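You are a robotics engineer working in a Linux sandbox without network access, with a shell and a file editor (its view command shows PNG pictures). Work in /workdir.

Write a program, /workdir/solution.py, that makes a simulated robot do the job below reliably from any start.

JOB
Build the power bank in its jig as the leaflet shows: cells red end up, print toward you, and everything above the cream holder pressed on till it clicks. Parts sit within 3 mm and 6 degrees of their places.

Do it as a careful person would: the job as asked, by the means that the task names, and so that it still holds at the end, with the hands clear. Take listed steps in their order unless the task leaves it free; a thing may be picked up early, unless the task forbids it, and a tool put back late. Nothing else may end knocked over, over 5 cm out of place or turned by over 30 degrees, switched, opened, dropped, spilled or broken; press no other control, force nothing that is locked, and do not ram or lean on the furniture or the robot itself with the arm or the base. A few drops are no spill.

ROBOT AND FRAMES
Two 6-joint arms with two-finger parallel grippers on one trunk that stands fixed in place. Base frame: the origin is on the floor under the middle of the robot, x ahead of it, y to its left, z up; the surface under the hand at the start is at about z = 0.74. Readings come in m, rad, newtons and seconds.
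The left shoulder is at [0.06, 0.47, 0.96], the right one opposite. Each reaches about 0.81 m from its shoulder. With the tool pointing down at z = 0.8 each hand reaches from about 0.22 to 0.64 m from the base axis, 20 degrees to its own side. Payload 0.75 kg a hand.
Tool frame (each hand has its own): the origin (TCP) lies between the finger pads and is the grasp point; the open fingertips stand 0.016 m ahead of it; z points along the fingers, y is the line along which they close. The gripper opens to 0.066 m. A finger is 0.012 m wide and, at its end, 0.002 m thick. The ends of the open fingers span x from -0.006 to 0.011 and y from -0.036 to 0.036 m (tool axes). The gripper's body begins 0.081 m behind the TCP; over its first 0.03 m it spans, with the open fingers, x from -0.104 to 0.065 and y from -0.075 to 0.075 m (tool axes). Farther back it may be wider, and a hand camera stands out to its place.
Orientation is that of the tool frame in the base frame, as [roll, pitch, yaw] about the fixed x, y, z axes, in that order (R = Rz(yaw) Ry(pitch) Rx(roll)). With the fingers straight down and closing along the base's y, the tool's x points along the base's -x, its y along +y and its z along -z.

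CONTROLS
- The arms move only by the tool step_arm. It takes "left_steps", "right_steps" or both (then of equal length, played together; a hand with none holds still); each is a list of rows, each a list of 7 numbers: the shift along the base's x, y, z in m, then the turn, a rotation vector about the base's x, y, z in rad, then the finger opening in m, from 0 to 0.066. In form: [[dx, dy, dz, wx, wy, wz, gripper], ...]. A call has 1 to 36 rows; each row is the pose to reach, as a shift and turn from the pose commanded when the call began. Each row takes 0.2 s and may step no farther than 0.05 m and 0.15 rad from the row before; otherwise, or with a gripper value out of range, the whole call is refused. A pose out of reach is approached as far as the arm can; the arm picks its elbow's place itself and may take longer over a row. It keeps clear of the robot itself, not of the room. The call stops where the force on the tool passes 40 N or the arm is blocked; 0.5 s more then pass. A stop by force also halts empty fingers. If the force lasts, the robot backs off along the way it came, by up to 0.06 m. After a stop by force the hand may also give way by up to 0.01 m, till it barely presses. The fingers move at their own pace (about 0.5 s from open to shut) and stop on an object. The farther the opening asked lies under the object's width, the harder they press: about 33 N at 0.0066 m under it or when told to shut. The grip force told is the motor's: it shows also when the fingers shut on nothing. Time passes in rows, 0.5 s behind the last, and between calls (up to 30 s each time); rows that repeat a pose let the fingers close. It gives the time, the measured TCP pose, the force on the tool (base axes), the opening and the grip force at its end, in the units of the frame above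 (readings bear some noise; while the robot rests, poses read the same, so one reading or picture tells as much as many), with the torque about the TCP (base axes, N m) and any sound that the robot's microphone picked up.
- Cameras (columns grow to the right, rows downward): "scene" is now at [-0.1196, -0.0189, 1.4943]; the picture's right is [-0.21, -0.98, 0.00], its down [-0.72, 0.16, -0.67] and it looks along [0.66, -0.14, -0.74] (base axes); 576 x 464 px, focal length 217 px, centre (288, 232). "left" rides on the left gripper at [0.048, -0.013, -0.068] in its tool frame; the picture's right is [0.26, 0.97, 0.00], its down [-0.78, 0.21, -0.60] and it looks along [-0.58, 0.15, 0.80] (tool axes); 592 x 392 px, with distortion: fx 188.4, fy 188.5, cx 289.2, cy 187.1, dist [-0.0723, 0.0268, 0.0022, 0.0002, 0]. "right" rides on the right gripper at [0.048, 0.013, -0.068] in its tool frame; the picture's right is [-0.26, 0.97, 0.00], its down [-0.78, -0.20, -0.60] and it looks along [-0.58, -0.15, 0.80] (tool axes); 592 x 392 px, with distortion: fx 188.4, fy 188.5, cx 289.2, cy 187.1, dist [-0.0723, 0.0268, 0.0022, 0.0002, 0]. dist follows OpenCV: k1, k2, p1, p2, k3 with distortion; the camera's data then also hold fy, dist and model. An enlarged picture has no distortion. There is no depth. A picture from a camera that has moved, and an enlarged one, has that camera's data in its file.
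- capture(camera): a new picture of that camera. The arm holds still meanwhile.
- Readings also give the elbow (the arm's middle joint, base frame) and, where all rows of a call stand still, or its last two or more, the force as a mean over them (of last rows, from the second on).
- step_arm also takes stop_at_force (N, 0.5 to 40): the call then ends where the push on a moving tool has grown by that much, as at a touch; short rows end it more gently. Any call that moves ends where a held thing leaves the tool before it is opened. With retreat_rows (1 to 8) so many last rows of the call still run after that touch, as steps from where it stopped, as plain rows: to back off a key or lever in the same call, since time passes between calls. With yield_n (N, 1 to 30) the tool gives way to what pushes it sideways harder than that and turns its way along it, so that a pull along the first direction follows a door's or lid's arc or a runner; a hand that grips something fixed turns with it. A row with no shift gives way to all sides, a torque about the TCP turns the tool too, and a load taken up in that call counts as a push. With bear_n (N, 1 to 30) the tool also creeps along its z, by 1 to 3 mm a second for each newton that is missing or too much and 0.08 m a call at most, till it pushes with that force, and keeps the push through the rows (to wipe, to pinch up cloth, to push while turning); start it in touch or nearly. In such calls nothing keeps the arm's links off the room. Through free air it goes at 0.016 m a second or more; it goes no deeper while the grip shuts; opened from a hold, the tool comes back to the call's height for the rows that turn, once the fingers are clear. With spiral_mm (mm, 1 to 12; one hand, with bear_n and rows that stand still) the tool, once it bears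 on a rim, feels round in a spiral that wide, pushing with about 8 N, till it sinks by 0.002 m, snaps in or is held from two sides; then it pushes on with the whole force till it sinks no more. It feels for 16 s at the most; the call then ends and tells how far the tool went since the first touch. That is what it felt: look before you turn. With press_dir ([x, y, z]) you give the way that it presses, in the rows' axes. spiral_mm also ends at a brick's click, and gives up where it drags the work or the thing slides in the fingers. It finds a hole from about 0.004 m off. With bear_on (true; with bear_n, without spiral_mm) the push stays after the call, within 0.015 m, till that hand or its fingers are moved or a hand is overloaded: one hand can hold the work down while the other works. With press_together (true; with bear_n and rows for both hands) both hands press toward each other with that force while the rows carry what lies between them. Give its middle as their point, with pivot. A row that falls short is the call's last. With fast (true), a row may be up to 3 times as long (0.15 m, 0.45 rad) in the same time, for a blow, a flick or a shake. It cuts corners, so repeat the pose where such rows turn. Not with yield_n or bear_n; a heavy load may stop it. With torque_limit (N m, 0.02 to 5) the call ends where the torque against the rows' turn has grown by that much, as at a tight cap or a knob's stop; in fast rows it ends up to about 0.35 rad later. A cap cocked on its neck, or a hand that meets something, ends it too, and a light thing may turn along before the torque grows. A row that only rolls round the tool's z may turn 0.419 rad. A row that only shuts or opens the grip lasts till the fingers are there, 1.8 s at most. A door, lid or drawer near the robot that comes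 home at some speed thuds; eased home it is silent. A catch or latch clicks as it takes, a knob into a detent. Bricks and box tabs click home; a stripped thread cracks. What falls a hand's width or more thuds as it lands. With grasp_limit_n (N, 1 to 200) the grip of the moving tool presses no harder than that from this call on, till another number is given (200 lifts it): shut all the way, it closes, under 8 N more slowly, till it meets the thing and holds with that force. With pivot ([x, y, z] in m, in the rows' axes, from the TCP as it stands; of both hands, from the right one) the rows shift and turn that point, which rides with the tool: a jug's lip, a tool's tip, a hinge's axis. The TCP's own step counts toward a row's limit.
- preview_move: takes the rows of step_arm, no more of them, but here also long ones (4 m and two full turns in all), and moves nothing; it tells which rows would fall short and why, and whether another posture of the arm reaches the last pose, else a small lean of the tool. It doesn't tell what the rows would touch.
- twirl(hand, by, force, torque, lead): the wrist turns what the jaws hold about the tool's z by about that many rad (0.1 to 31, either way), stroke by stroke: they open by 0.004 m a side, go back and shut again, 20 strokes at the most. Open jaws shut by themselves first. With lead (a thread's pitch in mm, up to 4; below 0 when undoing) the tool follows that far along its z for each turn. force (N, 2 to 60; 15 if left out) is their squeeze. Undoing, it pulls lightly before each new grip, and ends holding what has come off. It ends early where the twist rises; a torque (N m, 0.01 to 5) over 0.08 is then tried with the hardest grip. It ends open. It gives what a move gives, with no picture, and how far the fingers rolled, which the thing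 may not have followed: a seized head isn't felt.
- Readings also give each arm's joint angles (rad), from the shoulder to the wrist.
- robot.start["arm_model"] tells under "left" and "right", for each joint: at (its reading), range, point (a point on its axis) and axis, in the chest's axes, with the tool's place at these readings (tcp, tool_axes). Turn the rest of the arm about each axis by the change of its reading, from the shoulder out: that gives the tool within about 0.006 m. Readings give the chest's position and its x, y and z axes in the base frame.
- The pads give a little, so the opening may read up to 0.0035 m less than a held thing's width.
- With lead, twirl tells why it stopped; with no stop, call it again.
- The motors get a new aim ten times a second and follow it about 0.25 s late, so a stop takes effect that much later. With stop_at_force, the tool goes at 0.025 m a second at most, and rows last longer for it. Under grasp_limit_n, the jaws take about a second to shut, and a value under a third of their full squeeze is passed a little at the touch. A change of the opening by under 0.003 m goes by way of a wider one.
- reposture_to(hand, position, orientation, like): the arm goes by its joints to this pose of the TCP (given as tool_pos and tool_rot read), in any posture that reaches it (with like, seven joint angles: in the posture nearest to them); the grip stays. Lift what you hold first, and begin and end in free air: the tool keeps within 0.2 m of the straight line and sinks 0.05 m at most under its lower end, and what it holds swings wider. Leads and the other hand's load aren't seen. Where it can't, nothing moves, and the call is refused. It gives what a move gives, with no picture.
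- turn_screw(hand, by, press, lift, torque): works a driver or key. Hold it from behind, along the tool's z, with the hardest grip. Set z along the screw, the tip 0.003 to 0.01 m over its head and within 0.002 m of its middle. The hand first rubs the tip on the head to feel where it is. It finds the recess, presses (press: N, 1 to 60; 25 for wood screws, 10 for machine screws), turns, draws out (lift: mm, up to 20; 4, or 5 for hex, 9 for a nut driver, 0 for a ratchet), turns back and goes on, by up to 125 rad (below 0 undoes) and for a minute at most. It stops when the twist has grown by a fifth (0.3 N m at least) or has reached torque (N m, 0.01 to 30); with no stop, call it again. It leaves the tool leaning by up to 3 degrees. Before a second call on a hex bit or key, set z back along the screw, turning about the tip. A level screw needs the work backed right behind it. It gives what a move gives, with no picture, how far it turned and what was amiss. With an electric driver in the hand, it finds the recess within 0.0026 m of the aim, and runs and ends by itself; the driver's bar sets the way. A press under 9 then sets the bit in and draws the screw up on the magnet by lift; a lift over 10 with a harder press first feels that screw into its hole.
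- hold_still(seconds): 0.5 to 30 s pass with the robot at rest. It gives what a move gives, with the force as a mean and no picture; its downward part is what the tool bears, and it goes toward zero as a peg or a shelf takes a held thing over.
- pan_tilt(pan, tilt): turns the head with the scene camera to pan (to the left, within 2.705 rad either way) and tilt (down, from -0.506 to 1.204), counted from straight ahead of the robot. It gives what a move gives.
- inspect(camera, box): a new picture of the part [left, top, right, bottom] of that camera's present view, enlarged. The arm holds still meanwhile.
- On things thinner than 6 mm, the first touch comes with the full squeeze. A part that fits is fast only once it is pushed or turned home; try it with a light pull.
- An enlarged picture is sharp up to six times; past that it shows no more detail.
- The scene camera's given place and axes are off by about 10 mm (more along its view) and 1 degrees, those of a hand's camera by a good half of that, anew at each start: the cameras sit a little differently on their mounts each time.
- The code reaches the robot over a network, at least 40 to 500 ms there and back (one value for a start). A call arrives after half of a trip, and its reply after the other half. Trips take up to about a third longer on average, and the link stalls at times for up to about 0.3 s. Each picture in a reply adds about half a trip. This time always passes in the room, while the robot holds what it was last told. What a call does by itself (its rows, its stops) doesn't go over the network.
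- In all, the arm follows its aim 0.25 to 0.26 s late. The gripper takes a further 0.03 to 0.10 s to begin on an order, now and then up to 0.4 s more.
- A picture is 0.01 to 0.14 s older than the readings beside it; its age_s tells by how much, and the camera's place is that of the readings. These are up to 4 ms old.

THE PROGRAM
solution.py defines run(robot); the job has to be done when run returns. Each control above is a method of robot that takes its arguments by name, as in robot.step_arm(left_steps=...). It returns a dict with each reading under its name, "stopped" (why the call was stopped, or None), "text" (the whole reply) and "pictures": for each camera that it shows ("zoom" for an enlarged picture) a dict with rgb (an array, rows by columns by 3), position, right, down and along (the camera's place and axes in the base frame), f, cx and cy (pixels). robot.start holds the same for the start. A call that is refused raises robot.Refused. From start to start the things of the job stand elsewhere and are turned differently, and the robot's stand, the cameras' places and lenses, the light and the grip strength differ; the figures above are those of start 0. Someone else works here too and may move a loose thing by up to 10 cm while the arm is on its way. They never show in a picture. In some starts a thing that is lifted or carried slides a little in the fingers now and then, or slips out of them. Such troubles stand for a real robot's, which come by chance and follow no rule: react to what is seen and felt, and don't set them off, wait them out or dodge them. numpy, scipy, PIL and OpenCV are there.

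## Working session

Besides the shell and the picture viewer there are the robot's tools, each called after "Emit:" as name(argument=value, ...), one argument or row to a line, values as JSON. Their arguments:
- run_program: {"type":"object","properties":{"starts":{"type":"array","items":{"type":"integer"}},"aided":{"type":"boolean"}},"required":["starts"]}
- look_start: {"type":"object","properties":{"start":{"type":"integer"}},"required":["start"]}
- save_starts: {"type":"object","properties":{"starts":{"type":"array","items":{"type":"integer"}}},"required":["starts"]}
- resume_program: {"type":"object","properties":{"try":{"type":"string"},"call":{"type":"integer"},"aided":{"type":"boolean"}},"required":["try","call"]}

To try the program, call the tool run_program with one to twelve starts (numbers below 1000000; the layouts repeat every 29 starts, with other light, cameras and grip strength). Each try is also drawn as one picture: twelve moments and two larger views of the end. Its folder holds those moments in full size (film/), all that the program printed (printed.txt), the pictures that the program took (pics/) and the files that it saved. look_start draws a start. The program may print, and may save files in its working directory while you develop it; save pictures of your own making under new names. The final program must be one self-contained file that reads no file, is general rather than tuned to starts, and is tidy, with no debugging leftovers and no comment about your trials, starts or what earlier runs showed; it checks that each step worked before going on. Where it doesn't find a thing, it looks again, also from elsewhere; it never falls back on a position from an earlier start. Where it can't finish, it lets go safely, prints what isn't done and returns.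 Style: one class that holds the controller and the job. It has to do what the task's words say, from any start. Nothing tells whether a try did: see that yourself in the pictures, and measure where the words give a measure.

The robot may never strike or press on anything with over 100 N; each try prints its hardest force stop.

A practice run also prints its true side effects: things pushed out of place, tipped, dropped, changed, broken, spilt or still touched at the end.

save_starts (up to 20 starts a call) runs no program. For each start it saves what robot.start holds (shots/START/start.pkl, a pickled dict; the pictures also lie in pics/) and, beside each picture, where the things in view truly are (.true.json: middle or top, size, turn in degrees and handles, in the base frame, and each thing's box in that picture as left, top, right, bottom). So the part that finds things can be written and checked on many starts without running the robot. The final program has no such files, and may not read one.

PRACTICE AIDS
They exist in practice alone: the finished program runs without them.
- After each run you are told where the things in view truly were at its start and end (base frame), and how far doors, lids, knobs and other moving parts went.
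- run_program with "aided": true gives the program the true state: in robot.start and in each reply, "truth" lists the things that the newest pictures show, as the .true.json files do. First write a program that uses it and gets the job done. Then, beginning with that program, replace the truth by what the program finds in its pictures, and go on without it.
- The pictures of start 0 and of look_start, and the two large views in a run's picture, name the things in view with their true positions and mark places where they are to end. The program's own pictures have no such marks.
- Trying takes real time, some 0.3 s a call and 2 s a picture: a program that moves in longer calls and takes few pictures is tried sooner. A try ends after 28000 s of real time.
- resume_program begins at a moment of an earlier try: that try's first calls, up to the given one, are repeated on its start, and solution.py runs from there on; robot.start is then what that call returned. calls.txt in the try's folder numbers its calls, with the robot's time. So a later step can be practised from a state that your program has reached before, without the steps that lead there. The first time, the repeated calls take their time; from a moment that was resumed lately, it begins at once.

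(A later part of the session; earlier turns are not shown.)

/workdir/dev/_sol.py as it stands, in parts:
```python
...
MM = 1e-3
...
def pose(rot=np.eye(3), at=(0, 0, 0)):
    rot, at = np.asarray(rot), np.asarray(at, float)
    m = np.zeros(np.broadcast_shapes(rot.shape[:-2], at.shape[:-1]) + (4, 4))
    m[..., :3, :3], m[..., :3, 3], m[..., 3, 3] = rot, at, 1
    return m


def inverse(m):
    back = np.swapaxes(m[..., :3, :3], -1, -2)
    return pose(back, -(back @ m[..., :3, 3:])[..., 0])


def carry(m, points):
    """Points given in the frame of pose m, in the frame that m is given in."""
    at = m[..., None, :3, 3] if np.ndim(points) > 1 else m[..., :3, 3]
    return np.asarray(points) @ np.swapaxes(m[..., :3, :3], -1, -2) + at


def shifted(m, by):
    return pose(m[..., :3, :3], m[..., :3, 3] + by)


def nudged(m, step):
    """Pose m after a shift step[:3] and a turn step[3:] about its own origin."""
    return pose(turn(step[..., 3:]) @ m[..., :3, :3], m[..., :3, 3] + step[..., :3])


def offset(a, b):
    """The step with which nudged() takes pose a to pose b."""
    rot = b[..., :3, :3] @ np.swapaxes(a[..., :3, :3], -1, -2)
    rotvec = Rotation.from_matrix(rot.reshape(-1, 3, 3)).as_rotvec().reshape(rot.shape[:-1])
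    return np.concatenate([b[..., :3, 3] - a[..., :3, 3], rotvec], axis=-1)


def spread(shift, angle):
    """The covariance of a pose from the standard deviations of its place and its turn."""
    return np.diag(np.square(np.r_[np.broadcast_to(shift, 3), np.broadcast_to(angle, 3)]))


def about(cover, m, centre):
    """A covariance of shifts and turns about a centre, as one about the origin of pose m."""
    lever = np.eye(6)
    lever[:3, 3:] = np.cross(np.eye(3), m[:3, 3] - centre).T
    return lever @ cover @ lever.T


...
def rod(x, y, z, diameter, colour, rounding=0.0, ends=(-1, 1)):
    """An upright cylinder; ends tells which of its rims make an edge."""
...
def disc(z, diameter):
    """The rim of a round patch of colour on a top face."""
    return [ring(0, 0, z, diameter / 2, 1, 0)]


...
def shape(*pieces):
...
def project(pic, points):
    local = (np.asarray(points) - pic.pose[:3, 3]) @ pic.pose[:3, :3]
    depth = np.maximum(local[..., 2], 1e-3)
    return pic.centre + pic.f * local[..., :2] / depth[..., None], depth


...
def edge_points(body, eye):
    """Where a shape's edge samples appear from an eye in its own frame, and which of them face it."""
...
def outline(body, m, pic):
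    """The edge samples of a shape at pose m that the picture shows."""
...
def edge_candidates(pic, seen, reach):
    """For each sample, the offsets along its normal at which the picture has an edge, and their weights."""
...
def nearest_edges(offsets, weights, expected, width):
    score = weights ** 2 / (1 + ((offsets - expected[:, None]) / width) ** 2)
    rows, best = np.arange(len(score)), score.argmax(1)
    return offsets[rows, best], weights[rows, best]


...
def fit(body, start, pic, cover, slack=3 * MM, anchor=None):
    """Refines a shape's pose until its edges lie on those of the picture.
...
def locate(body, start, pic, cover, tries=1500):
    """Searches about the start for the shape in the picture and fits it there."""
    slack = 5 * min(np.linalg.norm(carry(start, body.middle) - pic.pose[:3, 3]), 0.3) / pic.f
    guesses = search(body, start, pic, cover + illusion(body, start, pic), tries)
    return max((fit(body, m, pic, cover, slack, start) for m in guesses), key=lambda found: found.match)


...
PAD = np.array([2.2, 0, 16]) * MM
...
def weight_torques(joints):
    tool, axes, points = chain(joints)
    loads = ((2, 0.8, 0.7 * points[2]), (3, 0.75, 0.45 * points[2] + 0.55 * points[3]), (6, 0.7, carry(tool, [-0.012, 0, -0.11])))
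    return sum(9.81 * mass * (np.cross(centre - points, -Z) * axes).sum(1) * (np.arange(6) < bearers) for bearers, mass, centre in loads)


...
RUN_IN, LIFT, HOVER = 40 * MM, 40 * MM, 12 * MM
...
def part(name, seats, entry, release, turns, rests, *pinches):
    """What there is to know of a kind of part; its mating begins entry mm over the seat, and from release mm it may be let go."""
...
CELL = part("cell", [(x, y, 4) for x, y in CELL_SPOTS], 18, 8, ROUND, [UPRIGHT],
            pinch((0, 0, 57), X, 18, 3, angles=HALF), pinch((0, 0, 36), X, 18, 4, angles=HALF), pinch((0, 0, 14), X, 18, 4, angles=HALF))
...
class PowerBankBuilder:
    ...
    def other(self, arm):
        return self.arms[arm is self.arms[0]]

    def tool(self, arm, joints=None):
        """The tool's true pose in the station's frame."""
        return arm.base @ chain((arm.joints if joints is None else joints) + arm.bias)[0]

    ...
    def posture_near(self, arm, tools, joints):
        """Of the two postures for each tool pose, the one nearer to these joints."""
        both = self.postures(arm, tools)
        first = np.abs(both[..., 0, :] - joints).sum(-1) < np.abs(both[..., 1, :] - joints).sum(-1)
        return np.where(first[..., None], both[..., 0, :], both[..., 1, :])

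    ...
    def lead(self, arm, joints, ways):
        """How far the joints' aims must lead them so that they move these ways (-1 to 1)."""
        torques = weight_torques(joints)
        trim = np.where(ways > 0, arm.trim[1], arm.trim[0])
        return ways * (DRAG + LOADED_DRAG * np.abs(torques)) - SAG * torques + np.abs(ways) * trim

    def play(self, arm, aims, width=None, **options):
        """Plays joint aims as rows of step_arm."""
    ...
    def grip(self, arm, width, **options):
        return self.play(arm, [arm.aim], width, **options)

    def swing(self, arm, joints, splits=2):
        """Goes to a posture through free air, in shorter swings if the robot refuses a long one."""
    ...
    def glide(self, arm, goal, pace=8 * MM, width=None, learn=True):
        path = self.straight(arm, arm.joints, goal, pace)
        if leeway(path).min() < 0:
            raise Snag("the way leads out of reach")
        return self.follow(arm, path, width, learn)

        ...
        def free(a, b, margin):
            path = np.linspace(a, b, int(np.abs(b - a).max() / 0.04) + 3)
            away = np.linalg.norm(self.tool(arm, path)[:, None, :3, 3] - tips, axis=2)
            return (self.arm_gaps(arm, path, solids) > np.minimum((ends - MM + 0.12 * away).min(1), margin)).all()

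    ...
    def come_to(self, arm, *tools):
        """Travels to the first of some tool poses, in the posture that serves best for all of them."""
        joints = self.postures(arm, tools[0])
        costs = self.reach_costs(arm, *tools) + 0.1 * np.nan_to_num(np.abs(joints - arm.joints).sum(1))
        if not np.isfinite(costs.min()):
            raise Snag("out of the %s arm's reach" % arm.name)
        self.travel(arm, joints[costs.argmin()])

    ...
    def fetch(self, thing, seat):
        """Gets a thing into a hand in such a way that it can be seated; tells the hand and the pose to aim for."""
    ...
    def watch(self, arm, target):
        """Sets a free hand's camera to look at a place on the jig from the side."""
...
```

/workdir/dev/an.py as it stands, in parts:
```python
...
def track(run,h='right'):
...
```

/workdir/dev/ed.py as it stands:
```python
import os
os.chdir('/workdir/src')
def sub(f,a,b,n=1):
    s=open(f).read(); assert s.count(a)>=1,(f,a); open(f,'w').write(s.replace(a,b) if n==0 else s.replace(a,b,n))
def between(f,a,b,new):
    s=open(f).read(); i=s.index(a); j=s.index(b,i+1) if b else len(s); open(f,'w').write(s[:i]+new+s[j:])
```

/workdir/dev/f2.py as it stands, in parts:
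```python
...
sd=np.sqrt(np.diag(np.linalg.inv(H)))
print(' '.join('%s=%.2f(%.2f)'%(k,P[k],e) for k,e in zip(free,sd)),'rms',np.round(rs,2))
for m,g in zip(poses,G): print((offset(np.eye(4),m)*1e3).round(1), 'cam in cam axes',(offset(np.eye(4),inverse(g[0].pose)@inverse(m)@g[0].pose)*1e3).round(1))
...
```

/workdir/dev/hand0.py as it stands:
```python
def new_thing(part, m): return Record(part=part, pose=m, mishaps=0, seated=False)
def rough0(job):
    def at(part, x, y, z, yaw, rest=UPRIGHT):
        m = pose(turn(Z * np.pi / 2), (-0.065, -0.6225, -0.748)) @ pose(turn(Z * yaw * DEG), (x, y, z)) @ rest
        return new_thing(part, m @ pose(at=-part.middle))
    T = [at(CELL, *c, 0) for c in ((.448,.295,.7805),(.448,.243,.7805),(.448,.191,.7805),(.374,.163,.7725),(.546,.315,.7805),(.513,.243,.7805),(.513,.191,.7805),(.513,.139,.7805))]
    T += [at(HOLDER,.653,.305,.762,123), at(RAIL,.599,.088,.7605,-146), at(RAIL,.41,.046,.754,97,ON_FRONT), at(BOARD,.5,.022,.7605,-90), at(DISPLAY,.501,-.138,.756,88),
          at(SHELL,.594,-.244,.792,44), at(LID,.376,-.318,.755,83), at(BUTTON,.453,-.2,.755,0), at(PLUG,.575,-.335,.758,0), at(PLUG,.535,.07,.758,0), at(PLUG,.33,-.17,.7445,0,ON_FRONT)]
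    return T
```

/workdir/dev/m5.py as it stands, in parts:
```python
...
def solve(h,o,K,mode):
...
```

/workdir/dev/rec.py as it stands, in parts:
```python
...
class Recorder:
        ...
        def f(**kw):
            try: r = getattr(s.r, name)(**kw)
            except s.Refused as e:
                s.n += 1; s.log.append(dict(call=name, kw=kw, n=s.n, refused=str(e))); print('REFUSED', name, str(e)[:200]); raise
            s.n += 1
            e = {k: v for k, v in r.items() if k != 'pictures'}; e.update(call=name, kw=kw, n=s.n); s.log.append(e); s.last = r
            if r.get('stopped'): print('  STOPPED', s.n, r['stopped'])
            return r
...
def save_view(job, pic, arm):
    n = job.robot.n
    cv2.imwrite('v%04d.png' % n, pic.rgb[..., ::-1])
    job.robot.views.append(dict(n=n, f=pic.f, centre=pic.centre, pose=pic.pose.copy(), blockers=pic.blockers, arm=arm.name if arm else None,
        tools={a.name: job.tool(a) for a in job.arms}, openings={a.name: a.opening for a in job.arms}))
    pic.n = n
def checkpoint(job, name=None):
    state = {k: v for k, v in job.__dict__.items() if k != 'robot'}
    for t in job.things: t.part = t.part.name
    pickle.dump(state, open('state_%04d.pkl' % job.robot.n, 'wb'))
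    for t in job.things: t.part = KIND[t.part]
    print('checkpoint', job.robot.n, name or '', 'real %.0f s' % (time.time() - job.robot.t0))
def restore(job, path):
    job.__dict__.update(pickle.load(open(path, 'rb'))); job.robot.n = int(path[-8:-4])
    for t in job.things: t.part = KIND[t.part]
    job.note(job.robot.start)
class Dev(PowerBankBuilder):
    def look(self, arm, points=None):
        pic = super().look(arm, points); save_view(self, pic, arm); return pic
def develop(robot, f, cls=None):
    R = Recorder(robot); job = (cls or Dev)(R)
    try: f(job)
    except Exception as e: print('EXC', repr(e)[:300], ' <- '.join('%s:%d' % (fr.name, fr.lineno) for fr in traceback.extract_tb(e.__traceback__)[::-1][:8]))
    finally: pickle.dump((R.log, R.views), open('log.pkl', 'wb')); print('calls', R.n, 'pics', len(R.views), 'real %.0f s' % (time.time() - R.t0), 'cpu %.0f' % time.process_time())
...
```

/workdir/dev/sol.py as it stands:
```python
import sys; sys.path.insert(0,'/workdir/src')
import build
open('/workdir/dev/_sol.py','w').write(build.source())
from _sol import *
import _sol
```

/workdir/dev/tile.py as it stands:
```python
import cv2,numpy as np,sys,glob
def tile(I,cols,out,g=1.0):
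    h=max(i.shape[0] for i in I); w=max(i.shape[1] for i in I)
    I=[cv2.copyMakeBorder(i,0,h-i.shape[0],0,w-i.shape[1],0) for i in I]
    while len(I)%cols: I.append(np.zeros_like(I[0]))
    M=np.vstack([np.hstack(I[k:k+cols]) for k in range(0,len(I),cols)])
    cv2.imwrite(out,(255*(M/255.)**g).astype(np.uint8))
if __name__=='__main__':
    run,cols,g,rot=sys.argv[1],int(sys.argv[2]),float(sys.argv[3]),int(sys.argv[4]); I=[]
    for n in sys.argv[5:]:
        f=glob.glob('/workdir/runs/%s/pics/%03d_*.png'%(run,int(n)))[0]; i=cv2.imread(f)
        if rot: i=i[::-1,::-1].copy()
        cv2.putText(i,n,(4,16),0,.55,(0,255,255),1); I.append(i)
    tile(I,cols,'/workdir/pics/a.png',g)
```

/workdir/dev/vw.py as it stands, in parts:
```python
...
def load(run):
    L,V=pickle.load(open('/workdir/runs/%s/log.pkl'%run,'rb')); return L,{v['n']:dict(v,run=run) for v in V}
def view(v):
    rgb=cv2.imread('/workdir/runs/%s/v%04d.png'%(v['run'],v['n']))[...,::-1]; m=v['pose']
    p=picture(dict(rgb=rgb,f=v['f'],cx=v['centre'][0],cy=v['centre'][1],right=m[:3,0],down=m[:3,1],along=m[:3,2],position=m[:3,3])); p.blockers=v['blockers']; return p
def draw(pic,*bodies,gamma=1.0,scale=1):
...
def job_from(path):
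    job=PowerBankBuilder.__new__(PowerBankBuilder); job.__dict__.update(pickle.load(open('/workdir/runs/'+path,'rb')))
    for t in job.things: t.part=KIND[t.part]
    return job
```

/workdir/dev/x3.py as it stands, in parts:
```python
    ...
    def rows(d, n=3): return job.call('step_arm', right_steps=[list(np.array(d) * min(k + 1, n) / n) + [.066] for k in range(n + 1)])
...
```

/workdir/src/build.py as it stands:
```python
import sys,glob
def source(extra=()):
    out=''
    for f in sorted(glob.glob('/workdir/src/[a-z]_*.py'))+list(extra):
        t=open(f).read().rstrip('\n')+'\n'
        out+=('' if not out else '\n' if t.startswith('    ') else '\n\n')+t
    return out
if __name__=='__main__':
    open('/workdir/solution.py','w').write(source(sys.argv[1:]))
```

```bash
cd /workdir/dev; export OMP_NUM_THREADS=1; python3 - <<'E'
from ed import *
sub('/workdir/dev/rec.py',"    print('checkpoint', job.robot.n","    if name != 'quiet': print('checkpoint', job.robot.n")
sub('/workdir/dev/rec.py',"save_view(self, pic, arm); return pic","save_view(self, pic, arm); checkpoint(self, 'quiet'); return pic")
E
cat > x6.py <<'E'
def exp(job):
    restore(job, '/workdir/runs/019_start0/state_0163.pkl')
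    thing, seat = job.things[7], CELL.seats[1]
    arm, goal = job.fetch(thing, seat); part = CELL; arms = (arm, job.other(arm))
    def tool_at(height, aside=(0, 0)): return shifted(goal, [*aside, height]) @ arm.grasp
    def measure(shift, angle): return job.measure(arms, thing, seat, about(spread(shift, angle), thing.pose, carry(job.tool(arm), PAD)))
    def where(): return ((thing.pose[:3, 3] - goal[:3, 3]) * 1e3).round(1), (offset(goal, thing.pose)[3:] * 1e3).round()
    job.come_to(arm, tool_at(part.entry + HOVER), tool_at(part.release / 2))
    job.watch(arms[1], seat[:3, 3] + (part.entry + 0.01) * Z)
    measure(1.5 * MM, 0.04); job.glide(arm, tool_at(part.entry + 4 * MM), 3 * MM); measure(.8 * MM, 0.02)
    job.goal = goal; job.grip(arm, 0); checkpoint(job)
    for aside in ((2, 0), (0, 2), (-2, 0), (0, -2)):
        aside = np.array(aside) * MM
        job.glide(arm, tool_at(part.entry + 12 * MM, aside), 5 * MM); job.glide(arm, tool_at(part.entry + 1 * MM, aside), 3 * MM); print('start', aside, *where())
        r = job.play(arm, [arm.aim] * 3, bear_n=10, spiral_mm=5, press_dir=[0, 0, -1]); print(r['time_s'], *where(), r['right_force'], [l for l in r['text'].split('\n') if not l.startswith(('left', 'right', 'chest', 'head', 'time'))])
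        arm.aim = arm.joints + job.lead(arm, arm.joints, arm.ways)
        job.swing(arm, job.posture_near(arm, shifted(job.tool(arm), (0.035 + goal[2, 3] - thing.pose[2, 3]) * Z), arm.joints)); measure(1.5 * MM, .04)
def run(robot): develop(robot, exp)
E
cd ../src; python3 build.py ../dev/rec.py ../dev/hand0.py ../dev/x6.py
```

```text
(no output)
```

Emit:
resume_program(
  try="019_start0",
  call=163,
)

```text
start 0: the program ran to its end; ended at 300 s after 53 calls; force stops 0; side effects: bank cell is still touched; picture: runs/020_start0/film.png
truly, at the start (base frame, m): teal battery cell middle [0.448, 0.295, 0.78], turned 90.0 degrees; teal battery cell middle [0.448, 0.243, 0.78], turned 130.0 degrees; teal battery cell middle [0.448, 0.191, 0.78], turned 170.0 degrees; teal battery cell middle [0.374, 0.163, 0.772], turned 9.0 degrees; teal battery cell middle [0.546, 0.315, 0.78], turned -15.0 degrees; teal battery cell middle [0.513, 0.243, 0.78], turned -70.0 degrees; teal battery cell middle [0.513, 0.191, 0.78], turned -30.0 degrees; teal battery cell middle [0.513, 0.139, 0.78], turned 10.0 degrees; cream cell holder middle [0.653, 0.305, 0.762], turned 123.0 degrees; red contact rail middle [0.599, 0.088, 0.76], turned -146.0 degrees; red contact rail middle [0.41, 0.046, 0.754], turned 97.0 degrees; green charge board middle [0.5, 0.022, 0.76], turned -90.0 degrees; white charge display middle [0.501, -0.138, 0.756], turned 88.0 degrees; grey case shell middle [0.594, -0.244, 0.792], turned 44.0 degrees; black case lid middle [0.376, -0.318, 0.755], turned 83.0 degrees; orange button cap middle [0.453, -0.2, 0.755], turned -141.0 degrees
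truly, at the end (base frame, m): teal battery cell middle [0.448, 0.295, 0.78], turned 90.0 degrees; teal battery cell middle [0.448, 0.243, 0.78], turned 130.0 degrees; teal battery cell middle [0.448, 0.191, 0.78], turned 170.0 degrees; teal battery cell middle [0.645, -0.025, 0.784], turned 8.0 degrees; teal battery cell middle [0.546, 0.315, 0.78], turned -15.0 degrees; teal battery cell middle [0.513, 0.243, 0.78], turned -70.0 degrees; teal battery cell middle [0.513, 0.191, 0.78], turned -30.0 degrees; teal battery cell middle [0.65, -0.052, 0.815], turned 163.0 degrees; cream cell holder middle [0.653, 0.305, 0.762], turned 122.0 degrees; red contact rail middle [0.599, 0.088, 0.76], turned -146.0 degrees; red contact rail middle [0.41, 0.046, 0.754], turned 97.0 degrees; green charge board middle [0.5, 0.022, 0.76], turned -90.0 degrees; white charge display middle [0.501, -0.138, 0.756], turned 88.0 degrees; grey case shell middle [0.594, -0.244, 0.792], turned 44.0 degrees; black case lid middle [0.376, -0.318, 0.755], turned 83.0 degrees; white dust plug middle [0.322, -0.164, 0.75], turned 111.0 degrees
 2.] 
   opening 16.9 for 18.0
   173 in hand 0.94/42 [-2.9  0.5  1.5] [ 13. -28.   8.] sd [0.3 0.6 0.2] [13.  7. 39.]
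  move left rest 4.5
REFUSED reposture_to it found no way there; nothing moved
   179 down  [2.4 0.3 0.9] [ 2. -8.  2.] 
  pick right 1.4 [-1.061 -1.837 54.879] 0.018000000000000002
   186 far 0.81/88 [0.5 0.2 2.1] [-6. 11. -9.] sd [0.2 0.2 0.9] [ 3.  3. 41.]
   188 near 0.79/88 [-0.1  0.3  0.3] [-1. -2.  3.] sd [0.2 0.2 0.7] [ 2.  2. 32.]
   189 at  [-0.1 -0.4 -0.4] [ 3.  1. -5.] 
   opening 16.9 for 18.0
   192 in hand 0.86/67 [ 0.4 -0.4  0.8] [14. -4. -0.] sd [0.3 0.3 0.7] [ 4.  5. 27.]
  move right seat 1.7
   199 stack right 0.81/41 [ 0.9 -1.1  1.6] [-2. -0.  1.] sd [0.2 0.2 0.4] [4. 4. 3.]
   199   thing 0.82/65 [ 0.2 -0.4 -0.1] [-2. -2. -1.] sd [0.3 0.3 0.8] [ 6.  5. 31.]
   200 stack left 0.74/281 [-0.7 -2.  -0.5] [ 1. -1.  2.] sd [0.4 0.1 0.2] [2. 2. 1.]
   200   thing 0.65/60 [-0.1  0.  -0.3] [-3. -1. -0.] sd [0.2 0.2 0.2] [ 3.  4. 28.]
   202 stack right 0.81/59 [-0.1  0.   0.4] [-1.  3.  1.] sd [0.2 0.3 0.4] [4. 3. 4.]
   202   thing 0.80/69 [-0.5 -1.7  0.2] [-19.   3.   4.] sd [0.3 0.3 0.6] [ 5.  4. 19.]
   203 stack left 0.75/265 [-0.3  0.   0. ] [-0.  1.  1.] sd [0.4 0.1 0.2] [2. 2. 1.]
   203   thing 0.69/61 [-0.   0.5 -0.1] [ 3. -1. 14.] sd [0.2 0.2 0.2] [ 4.  4. 19.]
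checkpoint 204  real 82 s
start [0.002 0.   ] [ 2.1 -1.7 17.8] [-9. -2.  2.]
275.9 [-0.8  1.4 -2.3] [43. 39. 10.] [9.6, 8.4, 8.1] ['the right tool went since the first touch: [-0.0016, -0.0021, -0.0025]']
   209 stack right 0.57/69 [ 1.   0.6 -0.1] [-5.  1. -3.] sd [0.2 0.2 0.4] [3. 5. 4.]
   209   thing 0.84/72 [-0.9 -0.1  1.5] [3. 7. 6.] sd [0.3 0.3 0.8] [ 6.  6. 29.]
   210 stack left 0.76/296 [ 0.5 -0.1  0.1] [-1.  0. -2.] sd [0.4 0.1 0.2] [2. 2. 1.]
   210   thing 0.72/27 [-0.1  1.3  0.4] [ 8. -5. 73.] sd [0.3 0.2 0.3] [ 4.  6. 26.]
start [0.    0.002] [-0.7  2.5 19.4] [-1. -0.  1.]
298.4 [-4.7  8.5 17.1] [50. 38.  4.] [5.4, 5.5, 10.1] ['the right tool went since the first touch: [0.0003, 0.0, -0.0025]']
   215 stack right 0.67/67 [-0.9 -0.4  0.2] [-3.  1. -2.] sd [0.1 0.1 0.4] [3. 5. 3.]
   215   thing 0.84/66 [ 1.4 -2.8  0.4] [-26. -25.   8.] sd [0.3 0.3 0.8] [ 5.  6. 35.]
   216 stack left 0.72/289 [ 0.1  0.6 -0.4] [ 1. -1. -0.] sd [0.4 0.1 0.2] [2. 2. 1.]
   216   thing 0.61/64 [-0.1  0.5  0.1] [-5. -5. 46.] sd [0.2 0.2 0.2] [ 3.  5. 31.]
EXC Snag('the way leads out of reach') glide:797 <- exp:1466 <- develop:1428
calls 216 pics 14 real 182 s cpu 10
```

```bash
cd /workdir/dev; export OMP_NUM_THREADS=1; cat > q.py <<'E'
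from vw import *
L,V=load('019_start0'); I=[]
ref=V[205]
for n in (205,222,238):
    v=V[n]; im=cv2.imread('/workdir/runs/019_start0/v%04d.png'%n); s=ref['f']/v['f']
    M=np.array([[s,0,ref['centre'][0]-s*v['centre'][0]],[0,s,ref['centre'][1]-s*v['centre'][1]]])
    I.append((255*(cv2.warpAffine(im,M,(592,392))/255.)**.7).astype(np.uint8))
I+= [(255*(cv2.imread('/workdir/runs/019_start0/v%04d.png'%n)/255.)**.7).astype(np.uint8) for n in (206,239)]
I.append(np.dstack([i.mean(2).astype(np.uint8) for i in I[:3]]))
tile(I,3,'/workdir/pics/a.png')
E
python3 q.py
```

```text
(no output)
```

View /workdir/pics/a.png

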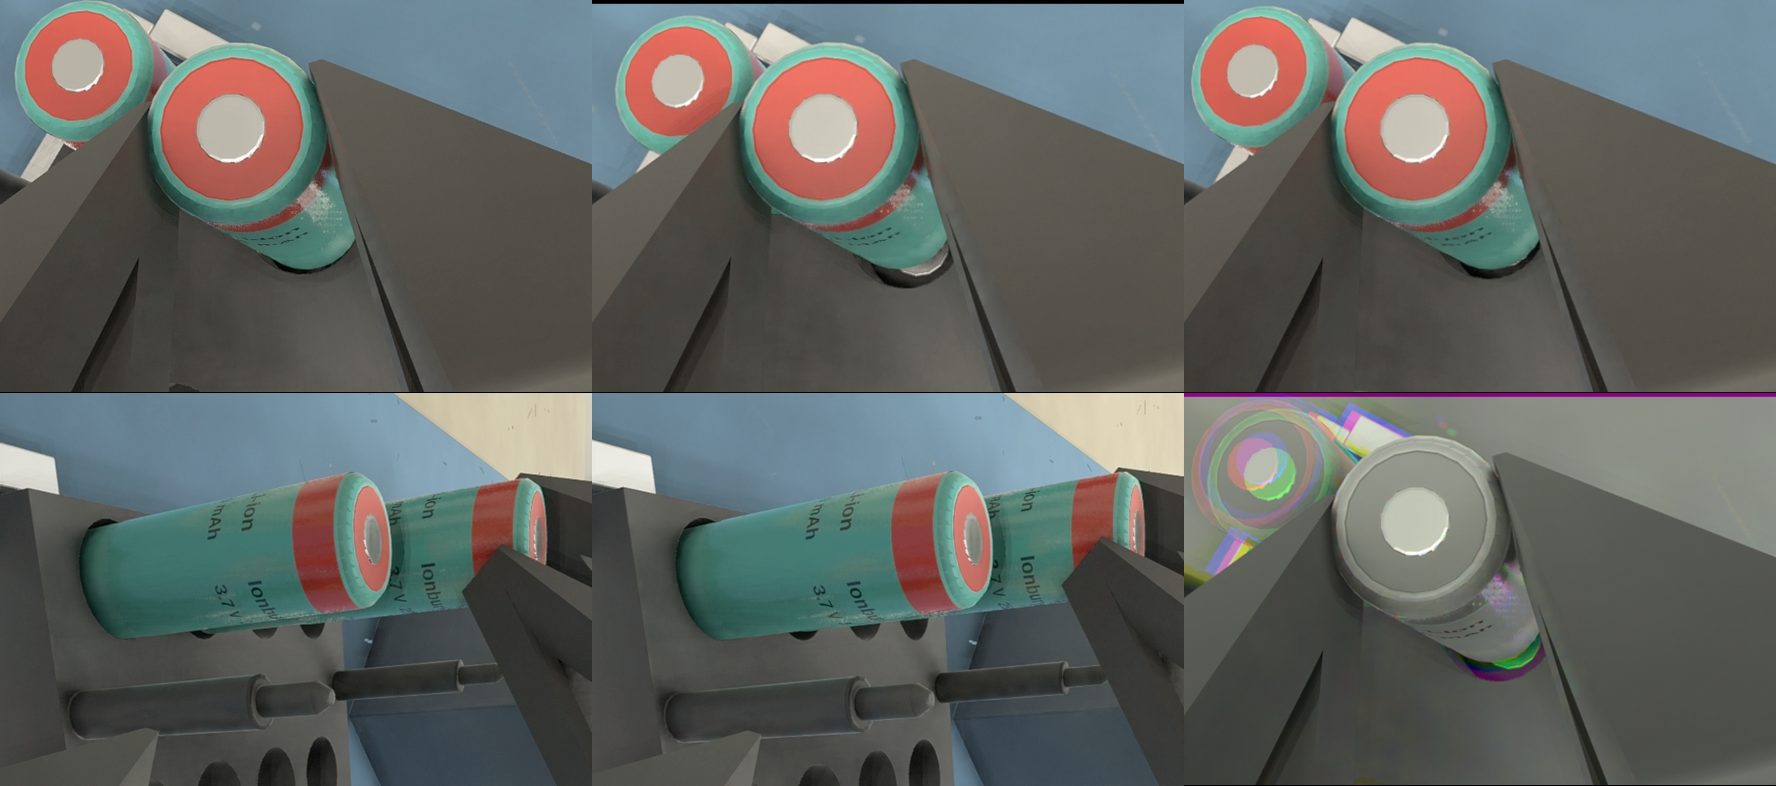

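```bash
cd /workdir/dev; export OMP_NUM_THREADS=1; head -c 700 ../shots/0/pics/000_scene.true.json; echo; cat > q.py <<'E'
from an import *
import glob,os
np.set_printoptions(linewidth=250,suppress=True,precision=2)
for runs,h in ((['018_start0','019_start0','020_start0','010_start0'],'right'),(['018_start0','019_start0','020_start0','010_start0'],'left'),(['009_start0'],'right')):
  D=[]
  for run in runs:
    if not os.path.exists('../runs/%s/log.pkl'%run): continue
    try: O=[o for o in track(run,h)]
    except Exception as e: print(run,e); continue
    for a,b in zip(O,O[1:]):
        mine=(h+'_steps' in b.e['kw']) or b.e['kw'].get('hand')==h
        if not mine or 'bear_n' in b.e['kw']: continue
        prev=a.c if b.rows is None or len(b.rows)<3 else b.rows[-2]
        if b.rows is not None and len(b.rows)>=5 and b.c[1]-a.c[1]>.02 and abs(b.q[1]-1)<.2: continue
        D.append(np.r_[b.call=='reposture_to',b.q-a.q,b.c-b.q,weight_torques(b.q),b.c-prev])
  D=np.array(D)
  if not len(D): continue
  for sw in (0,1):
    print(h,'swing' if sw else 'rows')
    for j in range(6):
        d=D[(D[:,0]==sw)&(np.abs(D[:,1+j])>.006)&(np.sign(D[:,1+j])==np.sign(D[:,19+j]))]; w=np.sign(d[:,1+j]); t=d[:,13+j]; y=d[:,7+j]*1e3
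        if len(d)<6: continue
        A=np.c_[w,w*np.abs(t),-t,np.ones(len(d))]; P=np.diag([1e-3,1/1. if j!=1 else 1e-2,1e-3,1.])
        p=np.linalg.solve(A.T@A+P*4,A.T@y); r=y-A@p; print('  j%d n=%d'%(j,len(d)),p,'sd %.1f mad %.1f'%(r.std(),1.48*np.median(np.abs(r))))
E
python3 q.py
```

```text
{"time_s": 0.0, "things": [{"name": "teal battery cell", "centre": [0.448, 0.295, 0.78], "size": [0.018, 0.018, 0.065], "yaw": 90.0, "tilt": 0, "foot_top_z": [0.748, 0.813], "box": [171, 258, 180, 269]}, {"name": "teal battery cell", "centre": [0.448, 0.243, 0.78], "size": [0.018, 0.018, 0.065], "yaw": 130.0, "tilt": 0, "foot_top_z": [0.748, 0.813], "box": [185, 256, 194, 267]}, {"name": "teal battery cell", "centre": [0.448, 0.191, 0.78], "size": [0.018, 0.018, 0.065], "yaw": 170.0, "tilt": 0, "foot_top_z": [0.748, 0.813], "box": [199, 254, 207, 265]}, {"name": "teal battery cell", "centre": [0.374, 0.163, 0.772], "size": [0.018, 0.018, 0.065], "yaw": 9.0, "tilt": 0, "foot_top_z": [0.74, 0.
right rows
  j0 n=16 [4.3  0.   0.   0.95] sd 2.3 mad 1.7
  j1 n=63 [1.22 1.6  3.17 1.71] sd 3.2 mad 2.7
  j2 n=93 [ 2.26  0.79  3.23 -0.22] sd 4.7 mad 4.2
  j3 n=141 [-0.46  2.71 15.66 -0.07] sd 7.7 mad 6.7
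  j4 n=138 [ 0.38  1.13  6.49 -0.22] sd 5.2 mad 4.5
  j5 n=129 [  0.98  -0.05 -19.36   1.3 ] sd 7.9 mad 7.8
right swing
  j0 n=40 [ 2.02  0.    0.   -1.15] sd 2.9 mad 2.7
  j1 n=45 [6.55 0.77 3.14 0.56] sd 7.4 mad 4.2
  j2 n=44 [ 4.95  0.65  2.92 -0.19] sd 6.6 mad 5.7
  j3 n=42 [10.79 -7.97 15.78 -6.39] sd 46.1 mad 12.6
  j4 n=41 [ 2.2  -1.15  6.64 -0.69] sd 3.6 mad 4.0
  j5 n=36 [13.48 -1.36 26.56  7.21] sd 49.2 mad 14.2
left rows
  j0 n=9 [ 39.97   0.     0.   -27.72] sd 15.3 mad 10.9
  j1 n=20 [4.21 1.73 2.99 0.16] sd 6.6 mad 3.7
  j2 n=16 [10.09  0.85  2.44  0.65] sd 16.9 mad 9.4
  j3 n=20 [ 3.96  0.41 18.77  2.33] sd 13.4 mad 8.1
  j4 n=16 [ 1.58  0.04 11.55  0.1 ] sd 3.4 mad 2.0
  j5 n=17 [ 7.57  0.01 13.49 -1.97] sd 13.5 mad 6.8
left swing
  j0 n=32 [4.09 0.   0.   1.47] sd 3.4 mad 3.1
  j1 n=34 [7.36 0.74 3.26 1.19] sd 4.3 mad 2.4
  j2 n=34 [12.03 -1.6   3.59  0.31] sd 3.3 mad 2.4
  j3 n=31 [-0.5   2.09 20.79 -4.75] sd 14.2 mad 10.9
  j4 n=32 [ 4.05  0.33 12.86  0.03] sd 3.3 mad 3.2
  j5 n=33 [10.18 -0.62 55.43  2.88] sd 13.2 mad 10.3
right rows
right swing
  j0 n=9 [ 0.61  0.    0.   -0.4 ] sd 3.9 mad 5.7
  j1 n=9 [-5.6   2.01  2.87 -2.32] sd 5.9 mad 3.9
  j2 n=9 [ 3.28 -0.07  3.33  0.  ] sd 6.0 mad 6.9
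  j3 n=9 [ 3.2  -0.11  4.76 -0.53] sd 1.3 mad 1.8
  j4 n=9 [ 1.7  -0.13 16.24  0.66] sd 4.0 mad 2.1
  j5 n=8 [  6.68  -0.01 -26.27   0.89] sd 3.2 mad 3.1
```

```bash
cd /workdir/dev; export OMP_NUM_THREADS=1; cat > met.py <<'E'
from vw import *
def refine(build,P,obs,fixed=(),sd=1.0,cover=None,iters=4,slack=1.2*MM,quiet=False):
    """obs: list of [pic, pose]; each pose is free. P: dict of params (mm)."""
    P=dict(P); P0=dict(P); names=[k for k in P if k not in fixed]; cover=spread(5*MM,.08) if cover is None else cover; anchors=[o[1] for o in obs]
    for it in range(iters):
        body=build(**P); H=np.eye(len(names))/sd**2; g=np.array([P0[k]-P[k] for k in names])/sd**2; ms=[]
        alts=[]
        for k in names:
            for d in (.01,-.01):
                b=build(**{**P,k:P[k]+d})
                if len(b.edges)==len(body.edges): alts.append((b,d)); break
        for o,a in zip(obs,anchors):
            pic=o[0]; f=fit(body,o[1],pic,cover,slack,a); o[1]=m=f.seems; ms.append(f.match); seen=outline(body,m,pic)
            if len(seen.index)<6: continue
            px=max((slack if it<2 else slack/2)*.5*pic.f/np.median(seen.depth),1.5)
            miss,sure=nearest_edges(*edge_candidates(pic,seen,int(2*px+2)),np.zeros(len(seen.index)),px)
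            w=sure/(1+(miss/px)**2)**2/(.5**2+(.05*MM*pic.f/seen.depth)**2)
            eye=carry(inverse(m),pic.pose[:3,3])
            def sh(b,mm): return ((project(pic,carry(mm,edge_points(b,eye)[0][seen.index]))[0]-seen.pixels)*seen.normals).sum(1)
            A=np.array([sh(b,m)/d for b,d in alts]).T; B=np.array([sh(body,nudged(m,e*1e-5))/1e-5 for e in np.eye(6)]).T
            pr=np.linalg.inv(cover); BB=np.linalg.inv(B.T@(B*w[:,None])+pr); AB=A.T@(B*w[:,None])
            H+=A.T@(A*w[:,None])-AB@BB@AB.T; g+=A.T@(w*miss)-AB@BB@(B.T@(w*miss)+pr@offset(m,a))
        s=np.linalg.solve(H,g)
        for k,d in zip(names,s): P[k]+=d
    sdv=np.sqrt(np.diag(np.linalg.inv(H)))
    if not quiet: print(' '.join('%s=%.2f(%.2f)'%(k,P[k],e) for k,e in zip(names,sdv)),'match',np.round(ms,2))
    return P
def thing_obs(run,n,index,V=None):
    """picture n with the pose that the job believed just before it"""
    V=V or load(run)[1]; job=job_from('%s/state_%04d.pkl'%(run,n)); return [view(V[n]),job.things[index].pose],job
E
cat > q.py <<'E'
from met import *
L,V=load('020_start0'); obs=[]; I=[]
print(sorted(V))
for n in (186,188,192,199,200,202,203,173):
    o,job=thing_obs('020_start0',n,7,V); a=o[1]; o[1]=locate(CELL.shape,o[1],o[0],spread(1.5*MM,.03)).seems; obs.append(o+[a])
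def build(D,H,r,d1,d2,z2): return shape(rod(0,0,(0,H),D,'teal',r),disc(H,d1),disc(H+z2,d2))
P=refine(build,dict(D=18,H=65,r=1.8,d1=13.8,d2=6.3,z2=0),obs,fixed=('H',))
for o in obs: print(offset(o[2],o[1])*1e3)
tile([draw(o[0],(build(**P),o[1]),gamma=.7) for o in obs[1:7]],3,'/workdir/pics/a.png')
E
python3 q.py
```

```text
[166, 168, 173, 186, 188, 192, 199, 200, 202, 203, 209, 210, 215, 216]
D=18.51(0.06) r=2.47(0.07) d1=13.89(0.06) d2=6.58(0.03) z2=0.17(0.04) match [0.89 0.85 0.85 0.86 0.61 0.82 0.62 0.95]
[  0.57   0.16   2.56  -7.57  11.7  -13.42]
[ -0.22   0.22   0.52  -2.15  -0.02 -24.74]
[ -0.55  -1.29  -1.6   -8.63  -9.77 116.27]
[  2.72  -0.91  -0.25 -12.53 -42.86 139.92]
[-1.01 -1.84 -0.47 -8.08 29.12  8.55]
[ -0.93  -1.    -0.04  -6.07   9.77 355.72]
[  0.19   1.7    0.16  18.43 -17.01  -6.35]
[ -0.95   2.37   1.63 -15.86 -10.85  44.11]
```

View /workdir/pics/a.png

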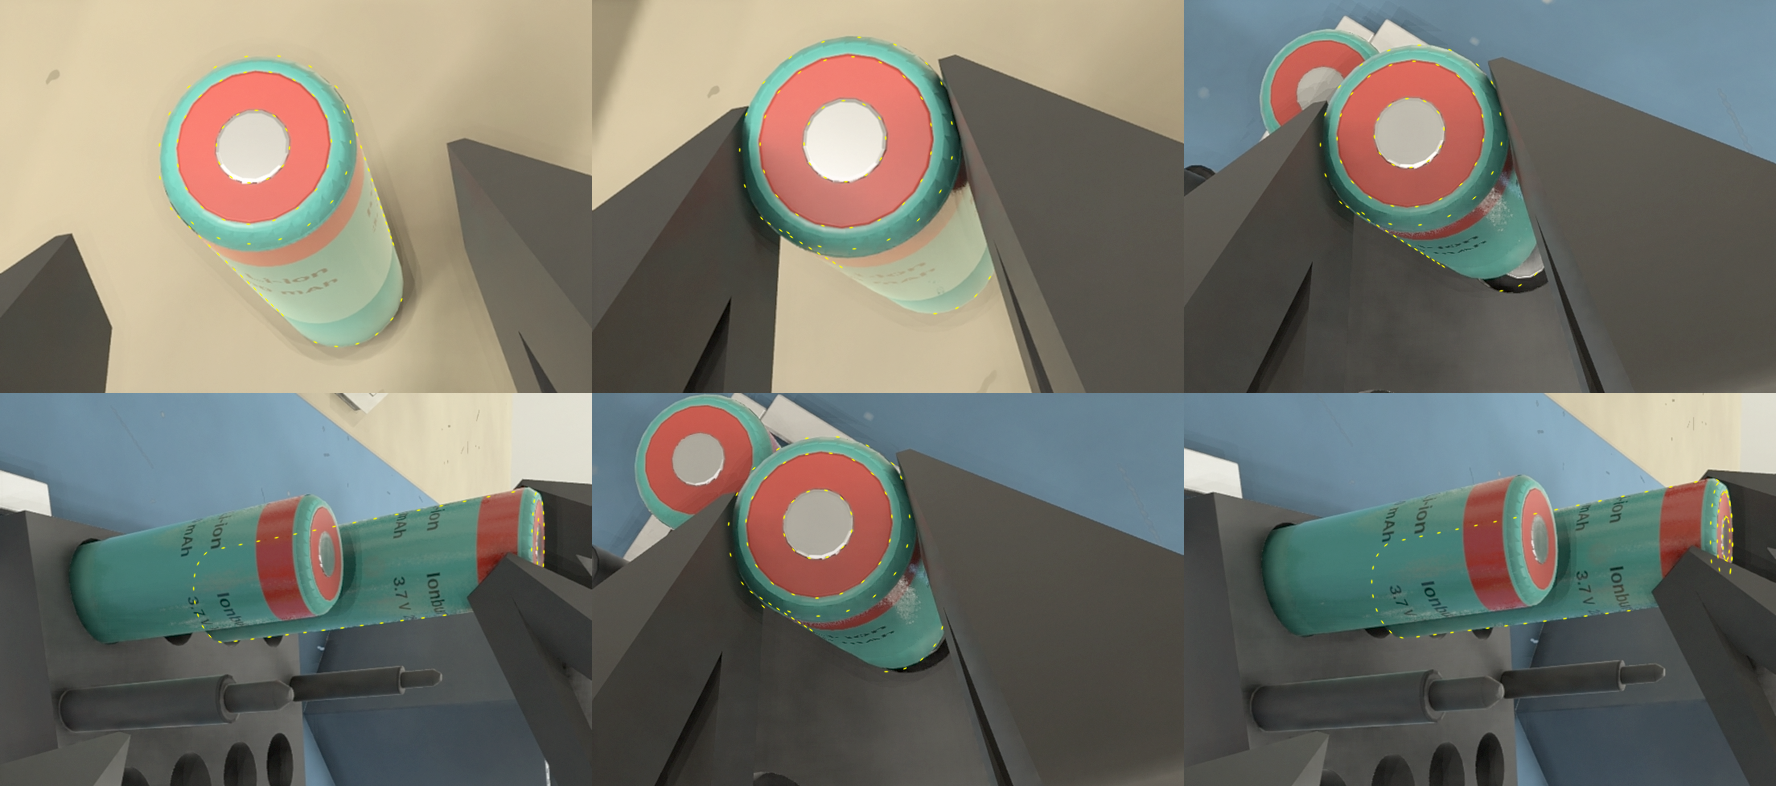

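```bash
cd /workdir; wc -l src/* dev/*.py
```

```text
    78 src/a_pose.py
   149 src/b_shapes.py
     9 src/build.py
   195 src/c_vision.py
   119 src/d_arm.py
   114 src/e_parts.py
   338 src/f_job.py
   117 src/g_plan.py
   265 src/h_handle.py
  1387 dev/_sol.py
    23 dev/an.py
     7 dev/an2.py
    23 dev/an3.py
    17 dev/d1.py
    19 dev/d2.py
    16 dev/d3.py
    18 dev/e1.py
    15 dev/e2.py
    37 dev/e3.py
     6 dev/ed.py
    31 dev/f1.py
    39 dev/f2.py
   386 dev/geo.py
     9 dev/hand0.py
    90 dev/kin.py
    15 dev/m1.py
    33 dev/m2.py
    15 dev/m3.py
    33 dev/m4.py
    29 dev/m5.py
    21 dev/m6.py
    30 dev/met.py
    26 dev/p1.py
    14 dev/p2.py
    25 dev/pm.py
     9 dev/q.py
    50 dev/rec.py
     5 dev/sol.py
    21 dev/station.py
    23 dev/t2.py
    10 dev/t3.py
    10 dev/t4.py
     5 dev/t5.py
    14 dev/t6.py
    14 dev/tile.py
    62 dev/util.py
    23 dev/vw.py
    29 dev/x1.py
    15 dev/x2.py
    16 dev/x3.py
    12 dev/x4.py
    16 dev/x5.py
    18 dev/x6.py
  4100 total
```

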